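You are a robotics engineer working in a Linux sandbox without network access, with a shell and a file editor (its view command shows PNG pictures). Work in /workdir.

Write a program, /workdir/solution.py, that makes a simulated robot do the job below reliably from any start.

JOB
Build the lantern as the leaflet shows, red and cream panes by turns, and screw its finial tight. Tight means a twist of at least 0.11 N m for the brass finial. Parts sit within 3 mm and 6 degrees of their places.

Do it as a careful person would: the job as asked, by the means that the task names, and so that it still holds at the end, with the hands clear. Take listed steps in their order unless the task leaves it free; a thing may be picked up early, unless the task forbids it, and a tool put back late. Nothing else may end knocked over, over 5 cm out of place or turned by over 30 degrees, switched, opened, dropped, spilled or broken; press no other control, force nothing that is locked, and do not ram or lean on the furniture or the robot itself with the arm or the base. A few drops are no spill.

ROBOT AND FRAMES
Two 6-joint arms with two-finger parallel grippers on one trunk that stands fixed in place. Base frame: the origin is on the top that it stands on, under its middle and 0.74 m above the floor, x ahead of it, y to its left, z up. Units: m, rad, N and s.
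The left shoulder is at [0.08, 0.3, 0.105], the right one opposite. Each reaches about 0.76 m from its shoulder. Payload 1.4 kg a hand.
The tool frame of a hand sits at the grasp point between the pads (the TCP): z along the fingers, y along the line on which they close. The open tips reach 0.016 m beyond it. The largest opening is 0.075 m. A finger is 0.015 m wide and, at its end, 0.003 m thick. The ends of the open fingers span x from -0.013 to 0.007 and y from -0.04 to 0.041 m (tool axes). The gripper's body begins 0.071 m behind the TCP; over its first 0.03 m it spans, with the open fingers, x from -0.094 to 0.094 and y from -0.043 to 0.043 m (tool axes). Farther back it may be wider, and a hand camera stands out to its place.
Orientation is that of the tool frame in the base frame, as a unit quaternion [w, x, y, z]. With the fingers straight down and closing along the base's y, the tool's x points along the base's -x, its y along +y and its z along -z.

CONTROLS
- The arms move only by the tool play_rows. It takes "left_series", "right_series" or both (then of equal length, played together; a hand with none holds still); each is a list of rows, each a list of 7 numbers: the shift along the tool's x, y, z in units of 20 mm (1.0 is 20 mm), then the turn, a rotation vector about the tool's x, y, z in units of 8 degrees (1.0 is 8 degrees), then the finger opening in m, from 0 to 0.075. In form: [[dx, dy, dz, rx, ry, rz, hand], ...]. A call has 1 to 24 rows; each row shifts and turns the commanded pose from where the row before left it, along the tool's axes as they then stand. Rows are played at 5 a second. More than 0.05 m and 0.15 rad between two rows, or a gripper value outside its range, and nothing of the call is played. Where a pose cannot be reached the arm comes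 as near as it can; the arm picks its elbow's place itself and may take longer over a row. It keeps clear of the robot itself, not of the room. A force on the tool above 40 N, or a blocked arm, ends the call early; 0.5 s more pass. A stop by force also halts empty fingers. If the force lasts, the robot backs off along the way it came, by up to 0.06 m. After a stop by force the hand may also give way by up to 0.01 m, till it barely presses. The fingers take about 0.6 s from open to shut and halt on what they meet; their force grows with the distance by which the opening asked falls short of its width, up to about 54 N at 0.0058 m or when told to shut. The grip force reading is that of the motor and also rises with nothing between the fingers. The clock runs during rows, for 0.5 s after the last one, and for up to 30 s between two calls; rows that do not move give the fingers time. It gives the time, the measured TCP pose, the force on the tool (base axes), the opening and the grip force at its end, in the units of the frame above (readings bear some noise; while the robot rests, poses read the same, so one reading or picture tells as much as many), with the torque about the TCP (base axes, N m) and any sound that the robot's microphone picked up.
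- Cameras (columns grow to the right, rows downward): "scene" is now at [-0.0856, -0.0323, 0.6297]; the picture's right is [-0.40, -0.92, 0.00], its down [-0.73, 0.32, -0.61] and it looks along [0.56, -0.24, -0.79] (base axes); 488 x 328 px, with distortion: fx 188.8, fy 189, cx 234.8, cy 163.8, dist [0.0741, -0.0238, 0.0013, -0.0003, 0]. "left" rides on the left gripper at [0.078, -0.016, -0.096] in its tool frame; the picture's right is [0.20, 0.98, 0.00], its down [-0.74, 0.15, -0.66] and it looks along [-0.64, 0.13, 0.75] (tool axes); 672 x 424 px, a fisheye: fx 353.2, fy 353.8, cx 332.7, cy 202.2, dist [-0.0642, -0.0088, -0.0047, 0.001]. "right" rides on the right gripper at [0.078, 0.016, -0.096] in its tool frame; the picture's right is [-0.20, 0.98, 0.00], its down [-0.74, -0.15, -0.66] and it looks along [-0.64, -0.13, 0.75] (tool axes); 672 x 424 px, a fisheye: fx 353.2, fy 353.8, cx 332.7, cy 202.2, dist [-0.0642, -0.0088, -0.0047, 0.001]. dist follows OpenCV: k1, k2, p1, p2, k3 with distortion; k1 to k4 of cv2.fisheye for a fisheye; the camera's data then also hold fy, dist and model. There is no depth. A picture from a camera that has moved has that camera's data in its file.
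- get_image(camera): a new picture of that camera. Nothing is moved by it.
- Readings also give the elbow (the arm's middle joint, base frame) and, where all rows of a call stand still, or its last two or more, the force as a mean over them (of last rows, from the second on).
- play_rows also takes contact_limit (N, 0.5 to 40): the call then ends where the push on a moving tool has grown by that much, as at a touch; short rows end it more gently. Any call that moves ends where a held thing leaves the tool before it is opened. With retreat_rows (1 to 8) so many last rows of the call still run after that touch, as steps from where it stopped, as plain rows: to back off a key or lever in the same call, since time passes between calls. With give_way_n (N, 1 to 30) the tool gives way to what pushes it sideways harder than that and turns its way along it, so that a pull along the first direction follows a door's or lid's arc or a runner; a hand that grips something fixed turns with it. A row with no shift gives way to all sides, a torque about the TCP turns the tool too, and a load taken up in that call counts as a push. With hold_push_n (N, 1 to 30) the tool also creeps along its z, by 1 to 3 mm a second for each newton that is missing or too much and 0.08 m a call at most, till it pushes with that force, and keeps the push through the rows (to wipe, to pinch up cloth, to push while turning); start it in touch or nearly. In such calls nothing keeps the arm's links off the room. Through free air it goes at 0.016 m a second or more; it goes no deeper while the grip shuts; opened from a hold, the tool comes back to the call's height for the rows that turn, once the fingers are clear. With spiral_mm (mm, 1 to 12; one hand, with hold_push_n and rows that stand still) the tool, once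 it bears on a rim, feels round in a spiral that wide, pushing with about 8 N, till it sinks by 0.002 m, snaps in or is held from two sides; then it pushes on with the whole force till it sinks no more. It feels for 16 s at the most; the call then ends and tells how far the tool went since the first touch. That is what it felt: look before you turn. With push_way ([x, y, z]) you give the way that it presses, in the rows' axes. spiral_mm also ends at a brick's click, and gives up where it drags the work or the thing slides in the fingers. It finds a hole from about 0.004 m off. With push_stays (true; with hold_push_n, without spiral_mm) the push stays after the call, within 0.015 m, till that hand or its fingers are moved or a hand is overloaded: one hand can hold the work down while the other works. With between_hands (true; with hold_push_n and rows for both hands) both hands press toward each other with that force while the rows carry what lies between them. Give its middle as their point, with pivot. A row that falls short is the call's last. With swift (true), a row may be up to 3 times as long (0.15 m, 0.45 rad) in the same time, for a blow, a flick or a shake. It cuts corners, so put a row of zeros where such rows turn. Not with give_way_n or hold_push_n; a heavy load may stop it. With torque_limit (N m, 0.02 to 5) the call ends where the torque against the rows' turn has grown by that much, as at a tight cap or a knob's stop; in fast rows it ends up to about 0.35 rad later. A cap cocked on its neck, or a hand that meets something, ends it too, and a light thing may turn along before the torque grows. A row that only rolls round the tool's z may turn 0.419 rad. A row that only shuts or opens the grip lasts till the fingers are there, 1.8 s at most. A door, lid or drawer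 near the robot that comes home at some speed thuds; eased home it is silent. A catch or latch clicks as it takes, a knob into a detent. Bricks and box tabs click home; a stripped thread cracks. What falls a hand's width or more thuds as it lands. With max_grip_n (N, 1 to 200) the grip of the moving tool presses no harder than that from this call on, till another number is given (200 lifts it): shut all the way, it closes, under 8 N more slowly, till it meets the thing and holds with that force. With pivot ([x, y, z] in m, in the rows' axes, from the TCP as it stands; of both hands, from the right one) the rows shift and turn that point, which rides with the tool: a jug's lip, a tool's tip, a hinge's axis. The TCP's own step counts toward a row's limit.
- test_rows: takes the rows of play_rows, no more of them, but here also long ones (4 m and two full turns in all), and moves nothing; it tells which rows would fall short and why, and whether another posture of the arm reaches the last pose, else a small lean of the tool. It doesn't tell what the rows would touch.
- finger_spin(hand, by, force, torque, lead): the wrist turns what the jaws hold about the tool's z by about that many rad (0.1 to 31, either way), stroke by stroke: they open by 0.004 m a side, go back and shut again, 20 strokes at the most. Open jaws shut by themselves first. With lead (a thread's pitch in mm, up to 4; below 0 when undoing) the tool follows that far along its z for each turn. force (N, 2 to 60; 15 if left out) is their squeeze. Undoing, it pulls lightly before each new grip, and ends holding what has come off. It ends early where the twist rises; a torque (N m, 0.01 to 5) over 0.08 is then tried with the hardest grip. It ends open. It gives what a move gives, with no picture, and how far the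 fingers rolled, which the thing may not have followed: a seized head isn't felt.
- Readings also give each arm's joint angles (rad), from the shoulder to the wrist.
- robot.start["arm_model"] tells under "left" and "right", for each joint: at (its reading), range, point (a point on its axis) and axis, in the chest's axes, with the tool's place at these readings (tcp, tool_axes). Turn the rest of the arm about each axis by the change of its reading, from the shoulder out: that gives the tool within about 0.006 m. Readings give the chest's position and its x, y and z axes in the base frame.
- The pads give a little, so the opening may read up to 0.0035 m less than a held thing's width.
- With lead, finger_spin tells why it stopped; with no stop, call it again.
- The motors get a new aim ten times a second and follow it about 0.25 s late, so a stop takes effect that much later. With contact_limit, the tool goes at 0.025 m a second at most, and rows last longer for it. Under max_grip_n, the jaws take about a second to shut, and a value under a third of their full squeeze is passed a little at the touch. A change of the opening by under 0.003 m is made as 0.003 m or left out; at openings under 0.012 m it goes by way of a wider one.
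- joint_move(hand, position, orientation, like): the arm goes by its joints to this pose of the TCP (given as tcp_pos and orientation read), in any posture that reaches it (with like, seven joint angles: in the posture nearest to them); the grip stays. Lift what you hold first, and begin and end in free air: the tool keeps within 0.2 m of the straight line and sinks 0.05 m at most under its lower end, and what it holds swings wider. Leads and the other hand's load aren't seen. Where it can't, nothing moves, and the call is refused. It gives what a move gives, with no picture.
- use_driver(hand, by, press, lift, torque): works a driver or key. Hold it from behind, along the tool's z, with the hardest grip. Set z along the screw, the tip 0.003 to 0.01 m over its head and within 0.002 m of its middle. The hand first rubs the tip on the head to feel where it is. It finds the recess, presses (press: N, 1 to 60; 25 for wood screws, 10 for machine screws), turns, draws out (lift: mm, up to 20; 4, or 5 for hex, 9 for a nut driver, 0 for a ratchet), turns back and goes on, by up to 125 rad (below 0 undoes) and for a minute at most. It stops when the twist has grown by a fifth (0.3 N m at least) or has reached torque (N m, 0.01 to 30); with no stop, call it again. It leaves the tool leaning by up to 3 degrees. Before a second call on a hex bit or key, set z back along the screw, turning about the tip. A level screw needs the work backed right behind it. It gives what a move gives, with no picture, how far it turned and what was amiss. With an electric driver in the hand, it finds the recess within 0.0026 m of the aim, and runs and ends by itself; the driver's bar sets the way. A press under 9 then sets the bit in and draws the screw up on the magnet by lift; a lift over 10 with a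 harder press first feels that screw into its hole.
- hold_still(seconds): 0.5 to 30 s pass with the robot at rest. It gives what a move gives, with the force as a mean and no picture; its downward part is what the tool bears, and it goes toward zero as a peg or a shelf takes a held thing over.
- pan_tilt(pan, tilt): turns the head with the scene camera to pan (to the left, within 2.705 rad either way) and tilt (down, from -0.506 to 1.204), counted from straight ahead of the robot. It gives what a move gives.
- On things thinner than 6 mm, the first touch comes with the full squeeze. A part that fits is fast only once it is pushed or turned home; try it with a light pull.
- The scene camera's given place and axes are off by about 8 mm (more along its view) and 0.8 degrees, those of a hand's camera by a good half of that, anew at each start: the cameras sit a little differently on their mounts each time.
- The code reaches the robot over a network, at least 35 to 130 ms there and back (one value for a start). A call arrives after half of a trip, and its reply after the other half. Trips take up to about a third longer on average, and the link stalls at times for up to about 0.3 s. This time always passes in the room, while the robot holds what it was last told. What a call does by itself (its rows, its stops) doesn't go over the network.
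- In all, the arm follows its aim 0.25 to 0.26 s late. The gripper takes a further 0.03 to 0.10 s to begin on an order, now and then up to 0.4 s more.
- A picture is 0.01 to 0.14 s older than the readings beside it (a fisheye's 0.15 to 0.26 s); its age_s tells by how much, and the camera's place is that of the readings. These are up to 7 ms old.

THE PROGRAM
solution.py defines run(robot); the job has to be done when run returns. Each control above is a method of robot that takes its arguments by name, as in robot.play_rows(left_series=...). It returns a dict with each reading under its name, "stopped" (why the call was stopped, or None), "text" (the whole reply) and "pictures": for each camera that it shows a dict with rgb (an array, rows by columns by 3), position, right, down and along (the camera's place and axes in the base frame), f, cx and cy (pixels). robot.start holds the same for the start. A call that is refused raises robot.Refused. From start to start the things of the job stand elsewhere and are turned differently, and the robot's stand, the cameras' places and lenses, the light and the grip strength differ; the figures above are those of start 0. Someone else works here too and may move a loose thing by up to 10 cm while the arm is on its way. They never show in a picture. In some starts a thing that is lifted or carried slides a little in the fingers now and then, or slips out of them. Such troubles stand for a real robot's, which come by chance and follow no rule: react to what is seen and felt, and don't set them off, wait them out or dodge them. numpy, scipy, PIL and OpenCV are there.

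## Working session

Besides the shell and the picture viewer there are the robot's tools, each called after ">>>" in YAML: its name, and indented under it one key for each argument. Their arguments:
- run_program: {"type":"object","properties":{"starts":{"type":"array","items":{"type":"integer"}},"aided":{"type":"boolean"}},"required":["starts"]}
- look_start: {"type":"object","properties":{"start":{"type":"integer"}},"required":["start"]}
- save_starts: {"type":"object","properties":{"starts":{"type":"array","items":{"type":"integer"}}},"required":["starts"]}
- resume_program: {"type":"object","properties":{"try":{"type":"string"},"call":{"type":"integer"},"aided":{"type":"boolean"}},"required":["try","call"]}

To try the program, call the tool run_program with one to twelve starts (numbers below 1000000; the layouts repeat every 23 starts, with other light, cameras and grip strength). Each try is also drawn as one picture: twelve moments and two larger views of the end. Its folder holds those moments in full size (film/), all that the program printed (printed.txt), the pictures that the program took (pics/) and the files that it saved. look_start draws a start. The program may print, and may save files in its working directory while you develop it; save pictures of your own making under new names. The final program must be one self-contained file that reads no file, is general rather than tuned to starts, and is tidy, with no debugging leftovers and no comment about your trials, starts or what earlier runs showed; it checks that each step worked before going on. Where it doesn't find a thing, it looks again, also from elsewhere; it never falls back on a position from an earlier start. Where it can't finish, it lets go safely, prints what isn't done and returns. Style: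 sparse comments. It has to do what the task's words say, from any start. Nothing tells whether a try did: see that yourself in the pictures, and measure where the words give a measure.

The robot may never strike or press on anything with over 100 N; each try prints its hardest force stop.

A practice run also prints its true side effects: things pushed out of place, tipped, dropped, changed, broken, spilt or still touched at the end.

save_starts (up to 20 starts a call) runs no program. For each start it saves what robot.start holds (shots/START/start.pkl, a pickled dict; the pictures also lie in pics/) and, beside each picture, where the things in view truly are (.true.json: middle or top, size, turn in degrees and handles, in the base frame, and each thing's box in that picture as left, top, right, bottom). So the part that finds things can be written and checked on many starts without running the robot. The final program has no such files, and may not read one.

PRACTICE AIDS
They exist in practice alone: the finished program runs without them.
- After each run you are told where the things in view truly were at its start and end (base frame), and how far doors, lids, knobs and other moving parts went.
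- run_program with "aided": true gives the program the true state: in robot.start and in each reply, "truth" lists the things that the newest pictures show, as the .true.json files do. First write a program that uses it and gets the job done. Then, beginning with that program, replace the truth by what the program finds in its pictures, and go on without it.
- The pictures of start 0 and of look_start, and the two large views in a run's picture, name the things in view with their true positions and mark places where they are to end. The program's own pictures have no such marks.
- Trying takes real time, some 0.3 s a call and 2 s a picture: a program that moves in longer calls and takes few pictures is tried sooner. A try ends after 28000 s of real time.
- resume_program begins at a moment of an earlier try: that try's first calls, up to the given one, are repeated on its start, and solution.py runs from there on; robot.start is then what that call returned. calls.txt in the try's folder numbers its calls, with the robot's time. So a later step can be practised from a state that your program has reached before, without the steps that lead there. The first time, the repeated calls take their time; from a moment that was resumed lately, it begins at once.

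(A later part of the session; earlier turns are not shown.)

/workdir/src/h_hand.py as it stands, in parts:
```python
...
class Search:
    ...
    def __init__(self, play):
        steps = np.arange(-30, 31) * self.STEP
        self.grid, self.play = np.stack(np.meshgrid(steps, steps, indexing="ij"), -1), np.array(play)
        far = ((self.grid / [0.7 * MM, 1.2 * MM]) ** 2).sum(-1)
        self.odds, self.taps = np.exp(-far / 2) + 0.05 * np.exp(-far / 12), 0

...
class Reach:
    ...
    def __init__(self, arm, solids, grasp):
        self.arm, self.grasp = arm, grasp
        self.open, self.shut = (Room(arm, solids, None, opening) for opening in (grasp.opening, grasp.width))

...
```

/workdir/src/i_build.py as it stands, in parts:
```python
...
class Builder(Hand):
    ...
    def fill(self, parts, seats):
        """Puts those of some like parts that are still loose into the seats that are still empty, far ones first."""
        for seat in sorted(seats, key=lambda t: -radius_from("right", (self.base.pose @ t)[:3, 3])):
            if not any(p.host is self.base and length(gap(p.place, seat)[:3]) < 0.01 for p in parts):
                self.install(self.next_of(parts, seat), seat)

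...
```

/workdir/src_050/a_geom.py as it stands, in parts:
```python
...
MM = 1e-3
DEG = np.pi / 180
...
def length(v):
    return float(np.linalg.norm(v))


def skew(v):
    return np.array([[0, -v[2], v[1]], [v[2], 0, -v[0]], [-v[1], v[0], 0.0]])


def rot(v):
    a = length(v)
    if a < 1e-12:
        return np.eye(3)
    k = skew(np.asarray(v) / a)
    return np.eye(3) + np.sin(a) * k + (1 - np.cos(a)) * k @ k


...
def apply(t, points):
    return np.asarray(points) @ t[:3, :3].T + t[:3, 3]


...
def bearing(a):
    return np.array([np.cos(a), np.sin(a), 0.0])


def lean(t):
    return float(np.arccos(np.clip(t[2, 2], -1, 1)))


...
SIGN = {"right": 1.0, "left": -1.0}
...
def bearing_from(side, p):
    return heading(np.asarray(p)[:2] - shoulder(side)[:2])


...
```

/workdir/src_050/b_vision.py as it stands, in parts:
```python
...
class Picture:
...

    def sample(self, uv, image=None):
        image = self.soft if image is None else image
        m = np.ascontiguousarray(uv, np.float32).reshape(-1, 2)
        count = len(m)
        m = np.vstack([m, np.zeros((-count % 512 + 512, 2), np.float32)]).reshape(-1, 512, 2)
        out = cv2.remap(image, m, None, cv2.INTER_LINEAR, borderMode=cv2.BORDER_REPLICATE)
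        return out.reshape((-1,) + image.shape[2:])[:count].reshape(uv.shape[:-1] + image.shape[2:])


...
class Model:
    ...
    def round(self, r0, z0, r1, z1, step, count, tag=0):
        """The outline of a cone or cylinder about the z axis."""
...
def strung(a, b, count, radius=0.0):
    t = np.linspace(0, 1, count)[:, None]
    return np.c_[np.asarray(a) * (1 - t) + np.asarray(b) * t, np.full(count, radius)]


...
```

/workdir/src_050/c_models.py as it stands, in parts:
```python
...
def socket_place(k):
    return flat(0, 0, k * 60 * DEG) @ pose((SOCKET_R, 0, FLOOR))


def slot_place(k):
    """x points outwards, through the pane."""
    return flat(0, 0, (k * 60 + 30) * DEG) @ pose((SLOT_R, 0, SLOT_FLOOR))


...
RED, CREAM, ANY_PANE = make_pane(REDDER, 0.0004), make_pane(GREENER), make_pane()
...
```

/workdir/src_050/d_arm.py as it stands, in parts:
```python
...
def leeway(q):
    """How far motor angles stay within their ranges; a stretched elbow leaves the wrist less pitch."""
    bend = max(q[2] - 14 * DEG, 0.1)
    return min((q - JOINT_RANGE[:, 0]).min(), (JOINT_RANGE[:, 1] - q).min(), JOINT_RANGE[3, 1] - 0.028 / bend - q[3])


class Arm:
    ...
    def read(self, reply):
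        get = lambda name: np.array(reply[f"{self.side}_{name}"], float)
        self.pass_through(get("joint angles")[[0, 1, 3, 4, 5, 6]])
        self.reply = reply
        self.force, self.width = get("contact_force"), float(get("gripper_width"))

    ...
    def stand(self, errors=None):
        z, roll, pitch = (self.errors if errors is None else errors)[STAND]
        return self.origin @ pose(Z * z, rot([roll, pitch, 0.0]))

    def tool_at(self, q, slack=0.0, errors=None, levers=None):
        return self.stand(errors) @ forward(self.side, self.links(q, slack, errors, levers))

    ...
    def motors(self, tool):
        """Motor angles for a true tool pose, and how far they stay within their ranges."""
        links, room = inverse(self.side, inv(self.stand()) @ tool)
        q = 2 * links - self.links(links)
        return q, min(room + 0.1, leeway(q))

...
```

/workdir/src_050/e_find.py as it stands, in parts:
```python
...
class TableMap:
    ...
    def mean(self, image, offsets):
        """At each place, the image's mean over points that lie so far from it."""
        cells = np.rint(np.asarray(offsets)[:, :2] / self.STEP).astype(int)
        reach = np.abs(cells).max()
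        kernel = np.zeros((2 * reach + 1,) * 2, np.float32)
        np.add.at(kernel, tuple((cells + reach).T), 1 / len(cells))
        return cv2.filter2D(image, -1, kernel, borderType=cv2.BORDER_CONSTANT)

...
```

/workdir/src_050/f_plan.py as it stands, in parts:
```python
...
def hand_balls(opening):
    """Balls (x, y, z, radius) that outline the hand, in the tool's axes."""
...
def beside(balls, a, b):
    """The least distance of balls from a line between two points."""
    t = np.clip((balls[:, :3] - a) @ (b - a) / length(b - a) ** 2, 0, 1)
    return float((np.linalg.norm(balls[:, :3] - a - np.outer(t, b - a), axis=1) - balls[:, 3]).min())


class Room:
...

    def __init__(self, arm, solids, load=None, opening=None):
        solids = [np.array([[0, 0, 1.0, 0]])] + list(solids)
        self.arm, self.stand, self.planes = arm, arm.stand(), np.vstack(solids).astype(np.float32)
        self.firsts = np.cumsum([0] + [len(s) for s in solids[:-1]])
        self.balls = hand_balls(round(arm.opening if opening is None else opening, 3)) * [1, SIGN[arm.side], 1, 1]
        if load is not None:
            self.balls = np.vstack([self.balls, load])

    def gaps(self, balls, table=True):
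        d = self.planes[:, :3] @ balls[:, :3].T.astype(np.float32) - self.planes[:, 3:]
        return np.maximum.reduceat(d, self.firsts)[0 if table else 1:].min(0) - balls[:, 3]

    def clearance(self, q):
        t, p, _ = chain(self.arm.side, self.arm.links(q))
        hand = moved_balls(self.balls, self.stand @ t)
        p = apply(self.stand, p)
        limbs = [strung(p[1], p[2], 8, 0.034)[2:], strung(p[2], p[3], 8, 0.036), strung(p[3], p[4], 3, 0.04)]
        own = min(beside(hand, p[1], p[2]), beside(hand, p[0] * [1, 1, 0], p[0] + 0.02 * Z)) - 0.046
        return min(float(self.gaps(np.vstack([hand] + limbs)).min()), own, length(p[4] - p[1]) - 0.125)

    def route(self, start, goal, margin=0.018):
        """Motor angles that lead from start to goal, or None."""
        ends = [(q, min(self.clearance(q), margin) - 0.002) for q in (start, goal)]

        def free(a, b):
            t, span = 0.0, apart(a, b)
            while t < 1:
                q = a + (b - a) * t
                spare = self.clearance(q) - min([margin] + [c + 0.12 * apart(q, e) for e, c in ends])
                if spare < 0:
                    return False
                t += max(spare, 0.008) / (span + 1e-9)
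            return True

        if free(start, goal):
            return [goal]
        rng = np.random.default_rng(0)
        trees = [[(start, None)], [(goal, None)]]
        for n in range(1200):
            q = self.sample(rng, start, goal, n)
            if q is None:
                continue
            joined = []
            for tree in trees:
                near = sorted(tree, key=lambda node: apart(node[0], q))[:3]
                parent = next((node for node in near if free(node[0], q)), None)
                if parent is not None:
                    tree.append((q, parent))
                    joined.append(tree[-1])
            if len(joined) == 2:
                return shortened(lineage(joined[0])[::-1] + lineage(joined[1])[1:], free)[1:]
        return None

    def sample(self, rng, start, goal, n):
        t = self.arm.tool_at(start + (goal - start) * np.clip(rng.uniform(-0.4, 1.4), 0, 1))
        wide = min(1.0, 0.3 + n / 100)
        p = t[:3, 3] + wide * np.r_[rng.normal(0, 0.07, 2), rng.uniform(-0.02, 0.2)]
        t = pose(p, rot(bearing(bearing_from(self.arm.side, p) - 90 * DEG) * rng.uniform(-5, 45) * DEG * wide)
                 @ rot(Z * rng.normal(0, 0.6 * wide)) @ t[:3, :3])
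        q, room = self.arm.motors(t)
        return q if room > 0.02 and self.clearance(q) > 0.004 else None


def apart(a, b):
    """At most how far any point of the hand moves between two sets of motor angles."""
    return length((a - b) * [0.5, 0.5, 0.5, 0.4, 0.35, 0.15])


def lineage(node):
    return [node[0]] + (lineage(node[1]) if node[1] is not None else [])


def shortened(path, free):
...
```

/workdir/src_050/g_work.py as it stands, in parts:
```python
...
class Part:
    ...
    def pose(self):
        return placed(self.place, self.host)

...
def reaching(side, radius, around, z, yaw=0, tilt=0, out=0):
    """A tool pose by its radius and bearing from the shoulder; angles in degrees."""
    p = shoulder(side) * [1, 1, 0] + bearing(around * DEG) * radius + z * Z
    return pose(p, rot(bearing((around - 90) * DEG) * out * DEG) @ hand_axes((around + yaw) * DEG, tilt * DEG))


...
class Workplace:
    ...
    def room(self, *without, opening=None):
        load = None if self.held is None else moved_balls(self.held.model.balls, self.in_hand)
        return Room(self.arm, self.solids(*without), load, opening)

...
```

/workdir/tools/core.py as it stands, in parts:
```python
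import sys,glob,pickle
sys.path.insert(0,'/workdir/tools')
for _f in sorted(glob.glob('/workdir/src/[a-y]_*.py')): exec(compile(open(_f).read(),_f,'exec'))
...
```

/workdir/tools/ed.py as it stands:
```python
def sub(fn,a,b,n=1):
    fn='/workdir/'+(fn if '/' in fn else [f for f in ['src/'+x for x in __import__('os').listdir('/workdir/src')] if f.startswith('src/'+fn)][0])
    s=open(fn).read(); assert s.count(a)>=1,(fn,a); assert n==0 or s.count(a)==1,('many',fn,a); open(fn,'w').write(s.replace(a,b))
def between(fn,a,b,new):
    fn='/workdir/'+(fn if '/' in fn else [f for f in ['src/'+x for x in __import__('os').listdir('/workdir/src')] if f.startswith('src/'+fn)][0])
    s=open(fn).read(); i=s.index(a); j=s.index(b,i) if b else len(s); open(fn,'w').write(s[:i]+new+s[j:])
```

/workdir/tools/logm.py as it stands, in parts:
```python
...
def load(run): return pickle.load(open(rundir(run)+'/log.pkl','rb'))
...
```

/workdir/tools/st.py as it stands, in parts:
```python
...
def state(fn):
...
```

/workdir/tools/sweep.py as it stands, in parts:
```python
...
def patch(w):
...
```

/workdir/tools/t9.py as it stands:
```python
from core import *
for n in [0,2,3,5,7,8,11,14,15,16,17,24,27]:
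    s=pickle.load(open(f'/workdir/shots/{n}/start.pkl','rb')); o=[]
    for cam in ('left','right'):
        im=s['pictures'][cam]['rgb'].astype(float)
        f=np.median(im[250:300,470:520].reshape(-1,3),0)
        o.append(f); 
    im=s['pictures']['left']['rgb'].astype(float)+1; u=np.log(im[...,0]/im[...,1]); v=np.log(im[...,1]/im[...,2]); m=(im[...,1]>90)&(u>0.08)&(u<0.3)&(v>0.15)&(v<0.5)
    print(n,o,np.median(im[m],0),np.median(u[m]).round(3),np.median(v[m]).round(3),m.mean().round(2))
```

```bash
cd /workdir; python3 - <<'E'
import sys; sys.path.insert(0,'tools')
from ed import *
between('f_',"    def route(self, start, goal","    def sample(","""    def route(self, start, goal, margin=0.018):
        \"\"\"Motor angles that lead from start to goal, or None.\"\"\"
        ends = [(q, min(self.clearance(q), margin) - 0.002) for q in (start, goal)]

        def free(a, b):
            t, span = 0.0, apart(a, b)
            while t < 1:
                q = a + (b - a) * t
                spare = self.clearance(q) - min([margin] + [c + 0.12 * apart(q, e) for e, c in ends])
                if spare < 0:
                    return False
                t += max(spare, 0.008) / (span + 1e-9)
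            return True

        if free(start, goal):
            return [goal]
        rng = np.random.default_rng(0)
        path = self.explore(start, goal, free, rng)
        if path and self.load is not None:
            paths = [path] + [self.explore(start, goal, free, rng, 300) for _ in range(5)]
            path = min((self.lowered(p, free, rng, 250) for p in paths if p), key=lambda p: p[0])[1]
            path = self.lowered(path, free, rng, 700)[1]
        return path and path[1:]

    def explore(self, start, goal, free, rng, tries=1200):
        trees = [[(start, None)], [(goal, None)]]
        for n in range(tries):
            q = self.sample(rng, start, goal, n)
            if q is None:
                continue
            joined = []
            for tree in trees:
                near = sorted(tree, key=lambda node: apart(node[0], q))[:3]
                parent = next((node for node in near if free(node[0], q)), None)
                if parent is not None:
                    tree.append((q, parent))
                    joined.append(tree[-1])
            if len(joined) == 2:
                return shortened(lineage(joined[0])[::-1] + lineage(joined[1])[1:], free)
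        return None

    def lowered(self, path, free, rng, tries):
        \"\"\"Bends a path so that the load keeps low and near the straight way; gives its cost too.\"\"\"
        def carried(q):
            return apply(self.arm.tool_at(q), self.load[:, :3].mean(0))

        def toll(q):
            return 1 + beside(np.r_[carried(q), 0][None], *ends) / 0.02 + 0.03 / max(self.clearance(q), 0.002)

        def cost(qs, tolls):
            return sum((apart(a, b) * (s + t)) ** 2 for a, b, s, t in zip(qs, qs[1:], tolls, tolls[1:]))

        path, ends = list(path), (carried(path[0]), carried(path[-1]) + MM)
        while len(path) < 8:
            k = np.argmax([apart(a, b) for a, b in zip(path, path[1:])])
            path.insert(k + 1, (path[k] + path[k + 1]) / 2)
        tolls = [toll(q) for q in path]
        for k in rng.integers(1, len(path) - 1, tries):
            a, old, b = path[k - 1:k + 2]
            q = old + rng.uniform() ** 2 * (0.5 * (a + b) - old + rng.normal(0, 0.12, 6))
            near = [tolls[k - 1], toll(q), tolls[k + 1]]
            better = cost([a, q, b], near) < cost([a, old, b], tolls[k - 1:k + 2])
            if better and leeway(q) > 0.03 and free(a, q) and free(q, b):
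                path[k], tolls[k] = q, near[1]
        return cost(path, tolls), path

""")
sub('f_',"        if load is not None:\n            self.balls = np.vstack([self.balls, load])","        self.load = load\n        if load is not None:\n            self.balls = np.vstack([self.balls, load])")
E
cat > /tmp/t3.py <<'E'
import sys; sys.path.insert(0,'/workdir/tools')
from sweep import *
w=state(sys.argv[1]); patch(w); w.arm.q=w.arm.motors(reaching('right',.25,10,.205,0,15))[0]
_way=w.way_to
def way(tool):
    t0=time.time(); path=_way(tool)
    if w.held is not None and path:
        qs=[w.arm.q]+path; room=w.room(); dense=[a+(b-a)*k for a,b in zip(qs,qs[1:]) for k in np.arange(0,1,.1)]
        print('carry',w.held.name,len(path),'%.1fs'%(time.time()-t0),'len %.2f'%sum(apart(a,b) for a,b in zip(qs,qs[1:])),'clear',[round(min(room.clearance(q) for q in dense[k*10:k*10+10])*1e3) for k in range(len(path))])
        print('    ',*['(%.0f %.0f %.0f|%.0f)'%(*(t[:3,3]*1e3),lean(t)/DEG) for q in qs for t in [w.arm.tool_at(q)@w.in_hand]],flush=True)
    return path
w.way_to=way
print(w.base.pose[:3,3])
w.fill(w.posts, [socket_place(k) for k in range(6)])
for model, first in ((RED, 0), (CREAM, 1)):
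    w.fill([p for p in w.panes if p.model is model], [slot_place(k) for k in range(first, 6, 2)])
E
OMP_NUM_THREADS=1 python3 /tmp/t3.py runs/050_start73/state_c106.pkl
```

```text
[ 0.3172 -0.217   0.0003]
carry post 7 18.5s len 0.42 clear [6, 13, 20, 30, 17, 23, 14]
     (222 -22 20|0) (233 -34 31|1) (254 -67 28|2) (278 -83 30|2) (293 -100 34|4) (330 -132 55|1) (364 -166 54|1) (386 -194 45|0)
carry post 7 20.6s len 0.48 clear [6, 24, 24, 18, 18, 19, 14]
     (268 -22 20|0) (291 -70 31|2) (316 -92 35|2) (380 -120 50|5) (433 -165 67|11) (447 -207 83|13) (412 -243 58|6) (371 -265 44|0)
carry post 7 10.1s len 0.33 clear [6, 16, 22, 23, 33, 16, 13]
     (222 24 20|0) (232 7 32|1) (253 -22 36|1) (270 -49 39|1) (288 -79 36|1) (305 -101 44|2) (323 -125 48|1) (332 -146 45|0)
carry post 7 38.3s len 0.69 clear [6, 21, 26, 18, 18, 18, 14]
     (268 24 20|0) (271 -12 37|3) (277 -83 34|3) (280 -114 45|6) (281 -169 56|6) (268 -222 56|4) (290 -258 54|1) (303 -288 44|0)
carry post 7 15.1s len 0.57 clear [6, 22, 23, 23, 37, 18, 14]
     (222 70 20|0) (220 57 36|2) (230 19 37|3) (234 -27 37|5) (244 -91 37|8) (249 -113 40|4) (260 -146 52|1) (264 -169 44|0)
carry post 7 44.2s len 0.85 clear [6, 19, 22, 31, 18, 18, 14]
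     (268 70 20|0) (266 43 36|1) (257 -68 32|7) (257 -89 34|2) (244 -111 47|3) (210 -173 50|2) (240 -214 56|2) (249 -240 44|0)
carry pane 7 56.7s len 0.85 clear [7, 18, 19, 17, 21, 18, 18]
     (241 -381 22|0) (252 -461 74|12) (350 -472 157|30) (402 -390 170|31) (423 -306 147|26) (436 -248 112|21) (448 -149 99|19) (380 -146 39|0)
carry pane 7 46.3s len 0.41 clear [7, 24, 18, 18, 19, 18, 16]
     (286 -381 22|0) (280 -359 40|3) (266 -337 45|7) (304 -328 58|3) (315 -326 53|4) (333 -323 47|3) (340 -316 42|1) (347 -307 38|0)
carry pane 7 71.8s len 0.89 clear [7, 19, 22, 21, 18, 18, 17]
     (331 -382 22|0) (339 -360 85|12) (348 -318 176|28) (312 -240 177|27) (275 -188 196|30) (233 -137 173|26) (205 -161 96|11) (225 -198 38|0)
carry pane 7 29.1s len 0.51 clear [7, 22, 18, 20, 20, 19, 18]
     (376 -382 22|0) (373 -354 38|2) (364 -325 39|5) (385 -316 32|5) (393 -298 33|5) (418 -284 40|1) (420 -247 39|1) (410 -236 38|0)
carry pane 7 47.2s len 0.63 clear [7, 22, 25, 19, 19, 19, 18]
     (421 -382 22|0) (424 -356 37|3) (430 -299 40|6) (449 -227 67|13) (438 -163 74|15) (382 -111 59|12) (320 -78 49|10) (288 -127 38|0)
carry pane 7 35.3s len 0.68 clear [7, 23, 25, 18, 19, 20, 17]
     (467 -383 22|3) (445 -373 38|2) (397 -351 42|3) (354 -335 42|5) (296 -338 47|6) (261 -308 44|8) (249 -295 39|6) (255 -287 38|0)
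```

```bash
cd /workdir; cat > /tmp/t8.py <<'E'
import sys; sys.path.insert(0,'/workdir/tools')
from sweep import *
import cProfile,pstats
w=state('runs/050_start73/state_c315.pkl'); patch(w); w.arm.q=w.arm.motors(reaching('right',.25,10,.205,0,15))[0]
pr=cProfile.Profile(); pr.enable()
w.fill([p for p in w.panes if p.model is RED], [slot_place(0)])
pr.disable(); pstats.Stats(pr).sort_stats('tottime').print_stats(14)
r=w.room(); print(r.planes.shape,len(r.firsts),len(r.balls))
E
OMP_NUM_THREADS=1 python3 /tmp/t8.py | cut -c1-150; sed -n 1,174p src/a_*
```

```text
         29182258 function calls (29130636 primitive calls) in 76.643 seconds

   Ordered by: internal time
   List reduced from 193 to 14 due to restriction <14>

   ncalls  tottime  percall  cumtime  percall filename:lineno(function)
    39259   27.957    0.001   27.957    0.001 {method 'reduceat' of 'numpy.ufunc' objects}
    39259   19.414    0.000   47.833    0.001 /workdir/src/f_plan.py:40(gaps)
   562643    3.815    0.000    8.266    0.000 /workdir/src/a_geom.py:38(rot)
    39259    2.652    0.000   72.061    0.002 /workdir/src/f_plan.py:44(clearance)
    89851    2.316    0.000   10.799    0.000 /workdir/src/a_geom.py:129(chain)
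    80774    1.464    0.000    3.723    0.000 /workdir/src/f_plan.py:22(beside)
   256424    1.046    0.000    1.046    0.000 {method 'reduce' of 'numpy.ufunc' objects}
  1672343    1.041    0.000    1.041    0.000 {built-in method numpy.array}
   118026    0.754    0.000    3.548    0.000 /workdir/src/b_vision.py:224(strung)
   897340    0.684    0.000    3.713    0.000 /workdir/src/a_geom.py:30(length)


(903, 4) 93 270
"""Builds the table lantern: candle, six posts, red panes, cream panes, roof, finial.

The right hand does the work. Every part is placed by fitting a model of it to
pictures, since the arm's own readings are off by several millimetres and degrees.
"""
import collections
import contextlib
import copy
import functools
import itertools

import cv2
import numpy as np
from scipy.ndimage import gaussian_filter, map_coordinates
from scipy.optimize import least_squares
from scipy.spatial.transform import Rotation

MM = 1e-3
DEG = np.pi / 180
X, Y, Z = np.eye(3)


# ---------------------------------------------------------------- rigid motions

def unit(v):
    v = np.asarray(v, float)
    return v / (np.linalg.norm(v, axis=-1, keepdims=True) + 1e-15)


def length(v):
    return float(np.linalg.norm(v))


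def skew(v):
    return np.array([[0, -v[2], v[1]], [v[2], 0, -v[0]], [-v[1], v[0], 0.0]])


def rot(v):
    a = length(v)
    if a < 1e-12:
        return np.eye(3)
    k = skew(np.asarray(v) / a)
    return np.eye(3) + np.sin(a) * k + (1 - np.cos(a)) * k @ k


def rotvec(r):
    return Rotation.from_matrix(r[:3, :3]).as_rotvec()


def pose(p=(0, 0, 0), r=None):
    t = np.eye(4)
    t[:3, 3] = p
    if r is not None:
        t[:3, :3] = r
    return t


def flat(x, y, yaw=0.0, z=0.0):
    return pose((x, y, z), rot(Z * yaw))


def inv(t):
    return pose(-t[:3, :3].T @ t[:3, 3], t[:3, :3].T)


def apply(t, points):
    return np.asarray(points) @ t[:3, :3].T + t[:3, 3]


def shifted(t, d):
    return pose(d) @ t


def nudged(t, d):
    """The pose shifted by d[:3] and turned by d[3:], in its own axes."""
    return t @ pose(d[:3], rot(d[3:]))


def gap(a, b):
    """The nudge that takes pose a to pose b."""
    d = inv(a) @ b
    return np.r_[d[:3, 3], rotvec(d)]


def turned(t, v, about):
    return pose(about) @ pose(r=rot(v)) @ pose(-np.asarray(about)) @ t


def swing(a, b):
    """The smallest turn that takes direction a to direction b."""
    axis = np.cross(a, b)
    return unit(axis) * np.arctan2(length(axis), np.dot(a, b))


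def wrap(a, period=2 * np.pi):
    return (a + period / 2) % period - period / 2


def heading(v):
    return float(np.arctan2(v[1], v[0]))


def bearing(a):
    return np.array([np.cos(a), np.sin(a), 0.0])


def lean(t):
    return float(np.arccos(np.clip(t[2, 2], -1, 1)))


def hand_axes(yaw, tilt=0.0):
    """Fingers down, then tilted towards the heading yaw; the camera is behind."""
    return rot(Z * yaw) @ rot(-Y * tilt) @ np.diag([-1.0, 1.0, -1.0])


# ---------------------------------------------------------------- arm kinematics

JOINT_RANGE = np.array([[-2.583, 3.019], [-1.536, 2.059], [0.035, 3.054],
                        [-1.536, 1.536], [0.035, 3.107], [-2.059, 2.059]])
SIGN = {"right": 1.0, "left": -1.0}
UPPER_ARM, FOREARM, WRIST = 0.264, np.array([-0.06, 0.0, 0.245]), 0.074
HAND = np.array([0.044, 0.0, 0.1663])


def shoulder(side):
    return np.array([0.06, -0.3 * SIGN[side], 0.105])


def chain(side, q):
    """The tool's pose, a point on each joint's axis, and the axes."""
    s = SIGN[side]
    r1 = rot(Z * s * q[0])
    p1 = shoulder(side)
    p2 = p1 + r1[:, 0] * 0.02
    p3 = p2 + r1 @ rot(Y * q[1])[:, 2] * UPPER_ARM
    p4 = p3 + r1 @ rot(Y * (q[1] + q[2])) @ FOREARM
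    r4 = r1 @ rot(Y * (q[1] + q[2] + q[3]))
    p5 = p4 + r4[:, 2] * WRIST
    r6 = r4 @ rot(X * s * (q[4] - np.pi / 2)) @ rot(Z * s * q[5])
    axes = np.array([s * Z, r1[:, 1], r1[:, 1], r1[:, 1], s * r4[:, 0], s * r6[:, 2]])
    return pose(p5 + r6 @ HAND, r6), np.array([p1, p2, p3, p4, p5, p5]), axes


def forward(side, q):
    return chain(side, q)[0]


def inverse(side, t):
    """Joint angles for a tool pose, and how far they stay within their ranges."""
    s = SIGN[side]
    w = t[:3, 3] - t[:3, :3] @ HAND - shoulder(side)
    a = heading(w)
    m = rot(-Z * a) @ t[:3, :3]
    sway = np.arcsin(np.clip(m[1, 2], -1, 1))
    pitch = np.arctan2(m[0, 2], m[2, 2]) % (2 * np.pi)
    roll = heading(((rot(Y * pitch) @ rot(-X * sway)).T @ m)[:, 0])
    u = np.hypot(w[0], w[1]) - 0.02 - WRIST * np.sin(pitch)
    v = w[2] - WRIST * np.cos(pitch)
    fore = length(FOREARM)
    c = (u * u + v * v - UPPER_ARM ** 2 - fore ** 2) / (2 * UPPER_ARM * fore)
    bend = np.arccos(np.clip(c, -1, 1))
    q2 = np.arctan2(u, v) - np.arctan2(fore * np.sin(bend), UPPER_ARM + fore * np.cos(bend))
    q3 = bend + np.arctan2(-FOREARM[0], FOREARM[2])
    q = np.array([s * a, q2, q3, pitch - q2 - q3, np.pi / 2 - s * sway, s * roll])
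    room = min((q - JOINT_RANGE[:, 0]).min(), (JOINT_RANGE[:, 1] - q).min(), 2 * (0.96 - c))
    return q, room


def bearing_from(side, p):
    return heading(np.asarray(p)[:2] - shoulder(side)[:2])


def radius_from(side, p):
    return length(np.asarray(p)[:2] - shoulder(side)[:2])
```

```bash
cd /workdir; python3 - <<'E'
import sys; sys.path.insert(0,'tools')
from ed import *
between('f_',"    def __init__(self, arm, solids, load","    def clearance(","""    def __init__(self, arm, solids, load=None, opening=None):
        self.arm, self.stand, self.load = arm, arm.stand(), load
        self.stacks = {count: np.float32(np.vstack([s for s in solids if len(s) == count]) * [1, 1, 1, -1])
                       for count in set(map(len, solids))}
        self.balls = hand_balls(round(arm.opening if opening is None else opening, 3)) * [1, SIGN[arm.side], 1, 1]
        if load is not None:
            self.balls = np.vstack([self.balls, load])

    def gaps(self, balls, table=True):
        points = np.ones((4, len(balls)), np.float32)
        points[:3] = balls[:, :3].T
        gaps = [(planes @ points).reshape(-1, count, len(balls)).max(1).min(0) for count, planes in self.stacks.items()]
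        return np.min(gaps + [points[2]] * table, 0) - balls[:, 3]

""")
sub('a_',"""    a = length(v)
    if a < 1e-12:
        return np.eye(3)
    k = skew(np.asarray(v) / a)
    return np.eye(3) + np.sin(a) * k + (1 - np.cos(a)) * k @ k
""","""    return cv2.Rodrigues(np.array(v, float))[0]
""")
s=open('tools/st.py').read()
s=s[:s.index('def why')]
open('tools/st.py','w').write(s)
E
sed -i 's/^r=w.room().*//' /tmp/t8.py; OMP_NUM_THREADS=1 python3 /tmp/t8.py | cut -c1-150; grep -n "\.planes\|\.firsts" src/* dev/{hooks,trace,fin,drop}.py; python3 -c "
import cv2,numpy as np
for v in ([0,0,0.],[1e-9,0,0],[0,0,np.pi],[1,2,3.]): print(cv2.Rodrigues(np.array(v,float))[0].round(10).tolist())
import timeit; print(timeit.timeit(lambda:cv2.Rodrigues(np.array([1,2,3.],float))[0],number=10000)/1e4)"
```

```text
         23116805 function calls (23065183 primitive calls) in 27.197 seconds

   Ordered by: internal time
   List reduced from 194 to 14 due to restriction <14>

   ncalls  tottime  percall  cumtime  percall filename:lineno(function)
   649014    3.709    0.000    3.709    0.000 {method 'reduce' of 'numpy.ufunc' objects}
   562643    3.106    0.000    3.106    0.000 {Rodrigues}
    89851    2.352    0.000    6.506    0.000 /workdir/src/a_geom.py:125(chain)
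    39259    1.717    0.000    5.431    0.000 /workdir/src/f_plan.py:39(gaps)
    80774    1.460    0.000    3.728    0.000 /workdir/src/f_plan.py:22(beside)
   118026    0.754    0.000    3.570    0.000 /workdir/src/b_vision.py:224(strung)
  1672660    0.685    0.000    0.685    0.000 {built-in method numpy.array}
    39259    0.548    0.000   23.446    0.001 /workdir/src/f_plan.py:45(clearance)
    80796    0.394    0.000    0.405    0.000 /workdir/src/a_geom.py:62(apply)


[[1.0, 0.0, 0.0], [0.0, 1.0, 0.0], [0.0, 0.0, 1.0]]
[[1.0, 0.0, 0.0], [0.0, 1.0, -1e-09], [0.0, 1e-09, 1.0]]
[[-1.0, -0.0, 0.0], [0.0, -1.0, 0.0], [0.0, 0.0, 1.0]]
[[-0.6949205576, 0.7135209905, 0.0892928589], [-0.1920069728, -0.3037850443, 0.9331923538], [0.6929781677, 0.6313496994, 0.3481074778]]
5.599397000332828e-06
```

```bash
cd /workdir; python3 - <<'E'
import sys; sys.path.insert(0,'tools')
from ed import *
sub('f_',"""            paths = [path] + [self.explore(start, goal, free, rng, 300) for _ in range(5)]
            path = min((self.lowered(p, free, rng, 250) for p in paths if p), key=lambda p: p[0])[1]
            path = self.lowered(path, free, rng, 700)[1]
""","""            paths = [path] + [self.explore(start, goal, free, rng, rise) for rise in (0.2, 0.4)]
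            path = min((self.lowered(p, free, rng, 200) for p in paths if p), key=lambda p: p[0])[1]
            path = self.lowered(path, free, rng, 600)[1]
""")
sub('f_',"def explore(self, start, goal, free, rng, tries=1200):","def explore(self, start, goal, free, rng, rise=1.0):")
sub('f_',"""        for n in range(tries):
            q = self.sample(rng, start, goal, n)
""","""        for n in range(1200):
            q = self.sample(rng, start, goal, min(1.0, 0.3 + n / 100), rise)
""")
between('f_',"    def sample(","        q, room = self.arm.motors(t)","""    def sample(self, rng, start, goal, wide, rise):
        t = self.arm.tool_at(start + (goal - start) * np.clip(rng.uniform(-0.4, 1.4), 0, 1))
        p = t[:3, 3] + wide * np.r_[rng.normal(0, 0.07, 2), rise * rng.uniform(-0.02, 0.2)]
        t = pose(p, rot(bearing(bearing_from(self.arm.side, p) - 90 * DEG) * rng.uniform(-5, 45) * DEG * wide * rise)
                 @ rot(Z * rng.normal(0, 0.6 * wide)) @ t[:3, :3])
""")
sub('b_',"""    t = np.linspace(0, 1, count)[:, None]
    return np.c_[np.asarray(a) * (1 - t) + np.asarray(b) * t, np.full(count, radius)]""","""    t = np.arange(count)[:, None] / (count - 1)
    return np.hstack([np.asarray(a) * (1 - t) + np.asarray(b) * t, np.full((count, 1), radius)])""")
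E
grep -n "strung(" src/* | grep -v "def " | cut -c1-170; (OMP_NUM_THREADS=1 python3 /tmp/t3.py runs/049_start50/state_c182.pkl > /tmp/o2.txt &); OMP_NUM_THREADS=1 python3 /tmp/t3.py runs/050_start73/state_c106.pkl; sleep 5; cat /tmp/o2.txt
```

```text
src/c_models.py:27:    return np.vstack([strung(c[k - 1], c[k], 2 + int(r / 0.012), radius)[1:] for k in range(6)])
src/c_models.py:114:    m.balls = np.vstack([strung(0.018 * Z, 0.128 * Z, 14, 0.0065), strung(0.004 * Z, 0.142 * Z, 24, 0.004)])
src/c_models.py:132:    m.balls = np.vstack([strung((0, w, x), (0, w, z - x), 13, x) for w in np.linspace(x - y, y - x, 6)])
src/c_models.py:144:    m.balls = np.vstack([strung((*p, 0.002), (*p, CANDLE_TOP - 0.002), 4, 0.002) for p in corners(0.017, 12)]
src/f_plan.py:13:            rows += [strung(c[i, 0], c[i, 2], count), strung(c[i, 1], c[i, 3], count)]
src/f_plan.py:15:                rows += [strung(c[i - 1, k], c[i, k], n)[1:-1] for k, n in enumerate((3, 3, 6, 3))]
src/f_plan.py:16:    rows += [strung((-0.084, y, -0.074), (0.002, y, -0.074), 5, 0.012) for y in np.linspace(-0.04, 0.04, 5)]
src/f_plan.py:17:    rows += [strung((-0.01, 0, -0.1), (0.07, 0.016, -0.1), 5, 0.007), [[0.083, 0.016, -0.1, 0.019]],
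src/f_plan.py:18:             strung((-0.044, 0, -0.11), (-0.044, 0, -0.17), 3, 0.038)]
src/f_plan.py:49:        limbs = [strung(p[1], p[2], 8, 0.034)[2:], strung(p[2], p[3], 8, 0.036), strung(p[3], p[4], 3, 0.04)]
[ 0.3172 -0.217   0.0003]
carry post 7 2.7s len 0.42 clear [6, 11, 20, 26, 22, 17, 15]
     (222 -22 20|0) (241 -37 27|1) (262 -69 29|2) (289 -92 31|2) (302 -108 33|2) (326 -111 46|3) (363 -145 60|3) (386 -194 45|0)
carry post 7 3.7s len 0.59 clear [6, 28, 19, 18, 18, 23, 14]
     (268 -22 20|0) (287 -80 28|5) (302 -103 34|7) (388 -134 48|2) (438 -173 72|8) (436 -228 62|7) (385 -263 56|3) (371 -265 44|0)
carry post 7 2.1s len 0.34 clear [6, 15, 21, 31, 24, 17, 14]
     (222 24 20|0) (232 5 30|0) (259 -36 35|1) (287 -77 35|3) (305 -97 38|0) (324 -111 48|2) (333 -131 50|2) (332 -146 45|0)
carry post 7 6.3s len 0.74 clear [6, 18, 28, 18, 23, 18, 14]
     (268 24 20|0) (277 -6 40|3) (280 -83 29|2) (283 -106 33|4) (276 -145 54|7) (267 -205 56|4) (280 -248 53|1) (303 -288 44|0)
carry post 7 2.4s len 0.57 clear [6, 19, 25, 24, 37, 20, 14]
     (222 70 20|0) (226 58 33|1) (232 7 39|3) (236 -38 40|5) (241 -90 37|8) (248 -111 39|5) (262 -142 53|2) (264 -169 44|0)
carry post 7 6.1s len 0.81 clear [6, 22, 23, 25, 18, 18, 14]
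     (268 70 20|0) (267 43 36|1) (258 -33 39|3) (254 -92 35|3) (233 -123 44|3) (211 -170 52|3) (235 -208 53|2) (249 -240 44|0)
carry pane 7 17.5s len 0.93 clear [7, 18, 19, 19, 23, 19, 17]
     (241 -381 22|0) (247 -460 77|15) (342 -460 160|31) (386 -383 166|31) (423 -304 148|27) (441 -237 133|24) (432 -140 110|19) (380 -146 39|0)
carry pane 7 8.5s len 0.40 clear [7, 19, 23, 18, 20, 19, 16]
     (286 -381 22|0) (294 -368 35|2) (279 -346 42|4) (272 -328 45|6) (291 -332 44|3) (323 -325 44|1) (339 -316 40|1) (347 -307 38|0)
carry pane 7 9.1s len 0.76 clear [7, 22, 19, 18, 18, 20, 17]
     (331 -382 22|0) (303 -356 41|1) (271 -316 47|3) (223 -294 49|3) (203 -278 51|1) (198 -266 37|2) (210 -220 41|3) (225 -198 38|0)
carry pane 7 5.1s len 0.53 clear [7, 24, 23, 19, 22, 22, 18]
     (376 -382 22|0) (378 -368 39|1) (362 -354 41|4) (357 -346 41|7) (374 -329 39|5) (393 -314 35|4) (419 -282 43|4) (410 -236 38|0)
carry pane 7 6.3s len 0.63 clear [7, 23, 22, 20, 25, 19, 18]
     (421 -382 22|0) (411 -352 38|0) (430 -306 45|4) (450 -245 61|10) (461 -177 86|16) (395 -111 68|11) (310 -95 46|5) (288 -127 38|0)
carry pane 7 5.0s len 0.67 clear [7, 23, 27, 26, 18, 19, 15]
     (467 -383 22|3) (450 -375 38|3) (410 -359 42|2) (371 -337 42|3) (353 -352 52|4) (300 -343 51|1) (267 -321 41|2) (255 -287 38|0)
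[ 0.3152 -0.2168 -0.0002]
carry post 7 2.8s len 0.43 clear [6, 11, 20, 31, 25, 18, 14]
     (221 -22 20|0) (241 -37 27|1) (264 -71 27|2) (293 -97 32|3) (296 -103 31|3) (328 -106 47|4) (364 -153 58|3) (384 -195 44|0)
carry post 7 1.4s len 0.23 clear [6, 14, 18, 30, 26, 16, 14]
     (267 -22 20|0) (273 -31 28|1) (285 -49 33|1) (294 -78 31|1) (305 -93 35|1) (314 -109 42|2) (323 -128 50|2) (330 -146 44|0)
carry post 7 4.9s len 0.69 clear [6, 19, 24, 19, 18, 21, 14]
     (221 24 20|0) (247 -23 33|2) (276 -82 34|5) (324 -94 37|6) (397 -137 44|2) (442 -194 56|6) (408 -258 53|5) (369 -265 44|0)
carry post 7 2.2s len 0.44 clear [6, 19, 19, 27, 31, 18, 14]
     (267 24 20|0) (270 7 33|1) (262 -29 37|2) (263 -73 32|3) (261 -106 37|4) (260 -121 45|3) (265 -151 51|0) (262 -169 44|0)
carry post 7 8.4s len 0.96 clear [6, 24, 24, 18, 18, 19, 16]
     (221 70 20|0) (235 16 38|4) (265 -81 36|5) (330 -81 65|15) (424 -129 119|26) (450 -221 127|27) (399 -328 90|18) (300 -287 44|0)
carry post 7 6.5s len 0.79 clear [6, 19, 29, 18, 18, 21, 14]
     (268 70 20|0) (265 43 38|3) (254 -77 32|8) (232 -124 47|6) (209 -178 48|8) (220 -207 52|6) (246 -229 53|3) (247 -239 44|0)
carry pane 7 17.4s len 0.94 clear [7, 19, 21, 19, 23, 20, 17]
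     (241 -382 22|0) (247 -461 78|15) (344 -463 162|32) (386 -378 163|30) (420 -305 149|27) (441 -240 130|24) (430 -139 109|19) (379 -147 38|0)
carry pane 7 8.5s len 0.42 clear [7, 18, 23, 19, 19, 20, 17]
     (286 -382 22|0) (293 -370 33|2) (285 -356 40|1) (282 -350 40|0) (281 -332 35|1) (316 -332 37|2) (333 -323 36|1) (345 -307 38|0)
carry pane 7 9.1s len 0.77 clear [7, 19, 18, 18, 18, 22, 17]
     (331 -382 22|0) (293 -354 41|2) (244 -290 40|3) (190 -250 44|5) (180 -222 43|6) (193 -206 44|5) (206 -207 39|2) (223 -197 38|0)
carry pane 7 4.9s len 0.52 clear [7, 22, 22, 19, 24, 22, 17]
     (376 -382 22|0) (377 -367 38|1) (358 -357 44|5) (356 -345 40|6) (377 -324 44|4) (391 -309 37|4) (415 -279 46|3) (408 -237 38|0)
carry pane 7 6.1s len 0.64 clear [7, 22, 22, 18, 22, 18, 18]
     (421 -383 22|0) (414 -356 37|1) (423 -312 43|3) (448 -252 54|8) (457 -182 77|14) (397 -116 59|9) (314 -91 42|5) (286 -127 38|0)
carry pane 7 4.5s len 0.67 clear [7, 22, 23, 22, 18, 18, 18]
     (466 -383 22|3) (443 -371 37|2) (398 -350 39|1) (357 -336 40|2) (325 -350 50|2) (289 -337 52|2) (255 -301 45|4) (252 -287 38|0)
```

```bash
cd /workdir; sed -e 's/^w.fill(w.posts.*/for k in range(6): w.posts[k].leave(socket_place(k),w.base)/' -e 's/    w.fill(\[p for p in w.panes if p.model is model\], \[slot_place(k) for k in range(first, 6, 2)\])/    for s in sorted([slot_place(k) for k in range(first, 6, 2)],key=lambda t:radius_from("right",(w.base.pose@t)[:3,3])): w.fill([p for p in w.panes if p.model is model],[s])/' /tmp/t3.py > /tmp/t9.py;  (OMP_NUM_THREADS=1 python3 /tmp/t9.py runs/049_start46/state_c211.pkl > /tmp/o2.txt &); OMP_NUM_THREADS=1 python3 /tmp/t9.py runs/050_start73/state_c106.pkl; sleep 15; cat /tmp/o2.txt
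```

```text
[ 0.3172 -0.217   0.0003]
carry pane 7 14.0s len 0.68 clear [7, 19, 23, 20, 18, 20, 16]
     (241 -381 22|0) (239 -343 38|1) (232 -297 33|2) (204 -272 38|1) (183 -251 40|2) (190 -224 47|2) (209 -215 42|1) (225 -198 38|0)
carry pane 7 8.6s len 0.40 clear [7, 19, 23, 18, 21, 20, 16]
     (286 -381 22|0) (294 -368 35|2) (279 -346 42|4) (272 -328 45|5) (291 -332 45|3) (318 -328 45|2) (334 -322 39|2) (347 -307 38|0)
carry pane 7 14.9s len 0.71 clear [7, 19, 18, 19, 22, 20, 18]
     (331 -382 22|0) (344 -341 88|13) (354 -334 152|23) (389 -322 164|27) (415 -293 137|23) (436 -238 121|20) (441 -147 101|18) (380 -146 39|0)
carry pane 7 3.2s len 0.45 clear [7, 18, 23, 18, 18, 19, 16]
     (376 -382 22|0) (361 -373 34|1) (348 -357 39|2) (330 -350 39|1) (300 -336 41|0) (276 -317 36|2) (261 -309 37|2) (255 -287 38|0)
carry pane 7 5.8s len 0.63 clear [7, 20, 24, 18, 23, 19, 16]
     (421 -382 22|0) (418 -354 39|1) (435 -302 45|4) (453 -253 62|9) (453 -174 80|14) (396 -112 71|11) (313 -88 44|7) (288 -127 38|0)
carry pane 7 2.8s len 0.50 clear [7, 21, 19, 26, 30, 25, 16]
     (467 -383 22|3) (457 -352 37|2) (443 -325 38|4) (436 -301 33|6) (427 -304 33|5) (429 -293 35|3) (422 -272 37|2) (410 -236 38|0)
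[ 0.3102 -0.1993  0.0004]
carry pane 7 2.8s len 0.34 clear [7, 16, 21, 21, 18, 25, 18]
     (214 -382 22|0) (223 -376 32|2) (226 -354 36|2) (224 -332 38|1) (223 -315 36|0) (242 -299 36|1) (247 -291 36|1) (251 -274 38|0)
carry pane 7 12.2s len 0.91 clear [7, 26, 18, 18, 19, 19, 16]
     (259 -383 22|0) (254 -315 47|5) (175 -252 45|3) (185 -200 53|2) (205 -147 51|2) (232 -129 51|3) (263 -104 49|5) (275 -112 38|0)
carry pane 7 5.9s len 0.61 clear [7, 23, 18, 23, 19, 19, 15]
     (304 -383 22|0) (303 -361 39|3) (278 -328 44|11) (310 -320 40|10) (342 -305 34|9) (386 -283 36|4) (411 -246 42|1) (403 -213 39|0)
carry pane 7 7.3s len 0.76 clear [7, 19, 18, 21, 18, 19, 16]
     (349 -383 22|0) (325 -340 40|2) (268 -297 50|4) (224 -279 62|1) (189 -266 61|2) (190 -239 59|0) (202 -208 48|2) (217 -186 38|0)
carry pane 7 2.2s len 0.39 clear [7, 20, 24, 21, 24, 22, 17]
     (394 -383 22|0) (389 -369 36|1) (378 -345 41|3) (366 -328 41|4) (356 -308 35|5) (354 -315 37|3) (349 -299 40|1) (345 -287 38|0)
carry pane 7 3.1s len 0.42 clear [7, 20, 24, 22, 18, 20, 15]
     (439 -383 22|2) (433 -340 35|2) (423 -292 35|1) (423 -238 40|2) (436 -202 49|5) (423 -153 49|5) (396 -131 42|2) (368 -125 39|0)
```

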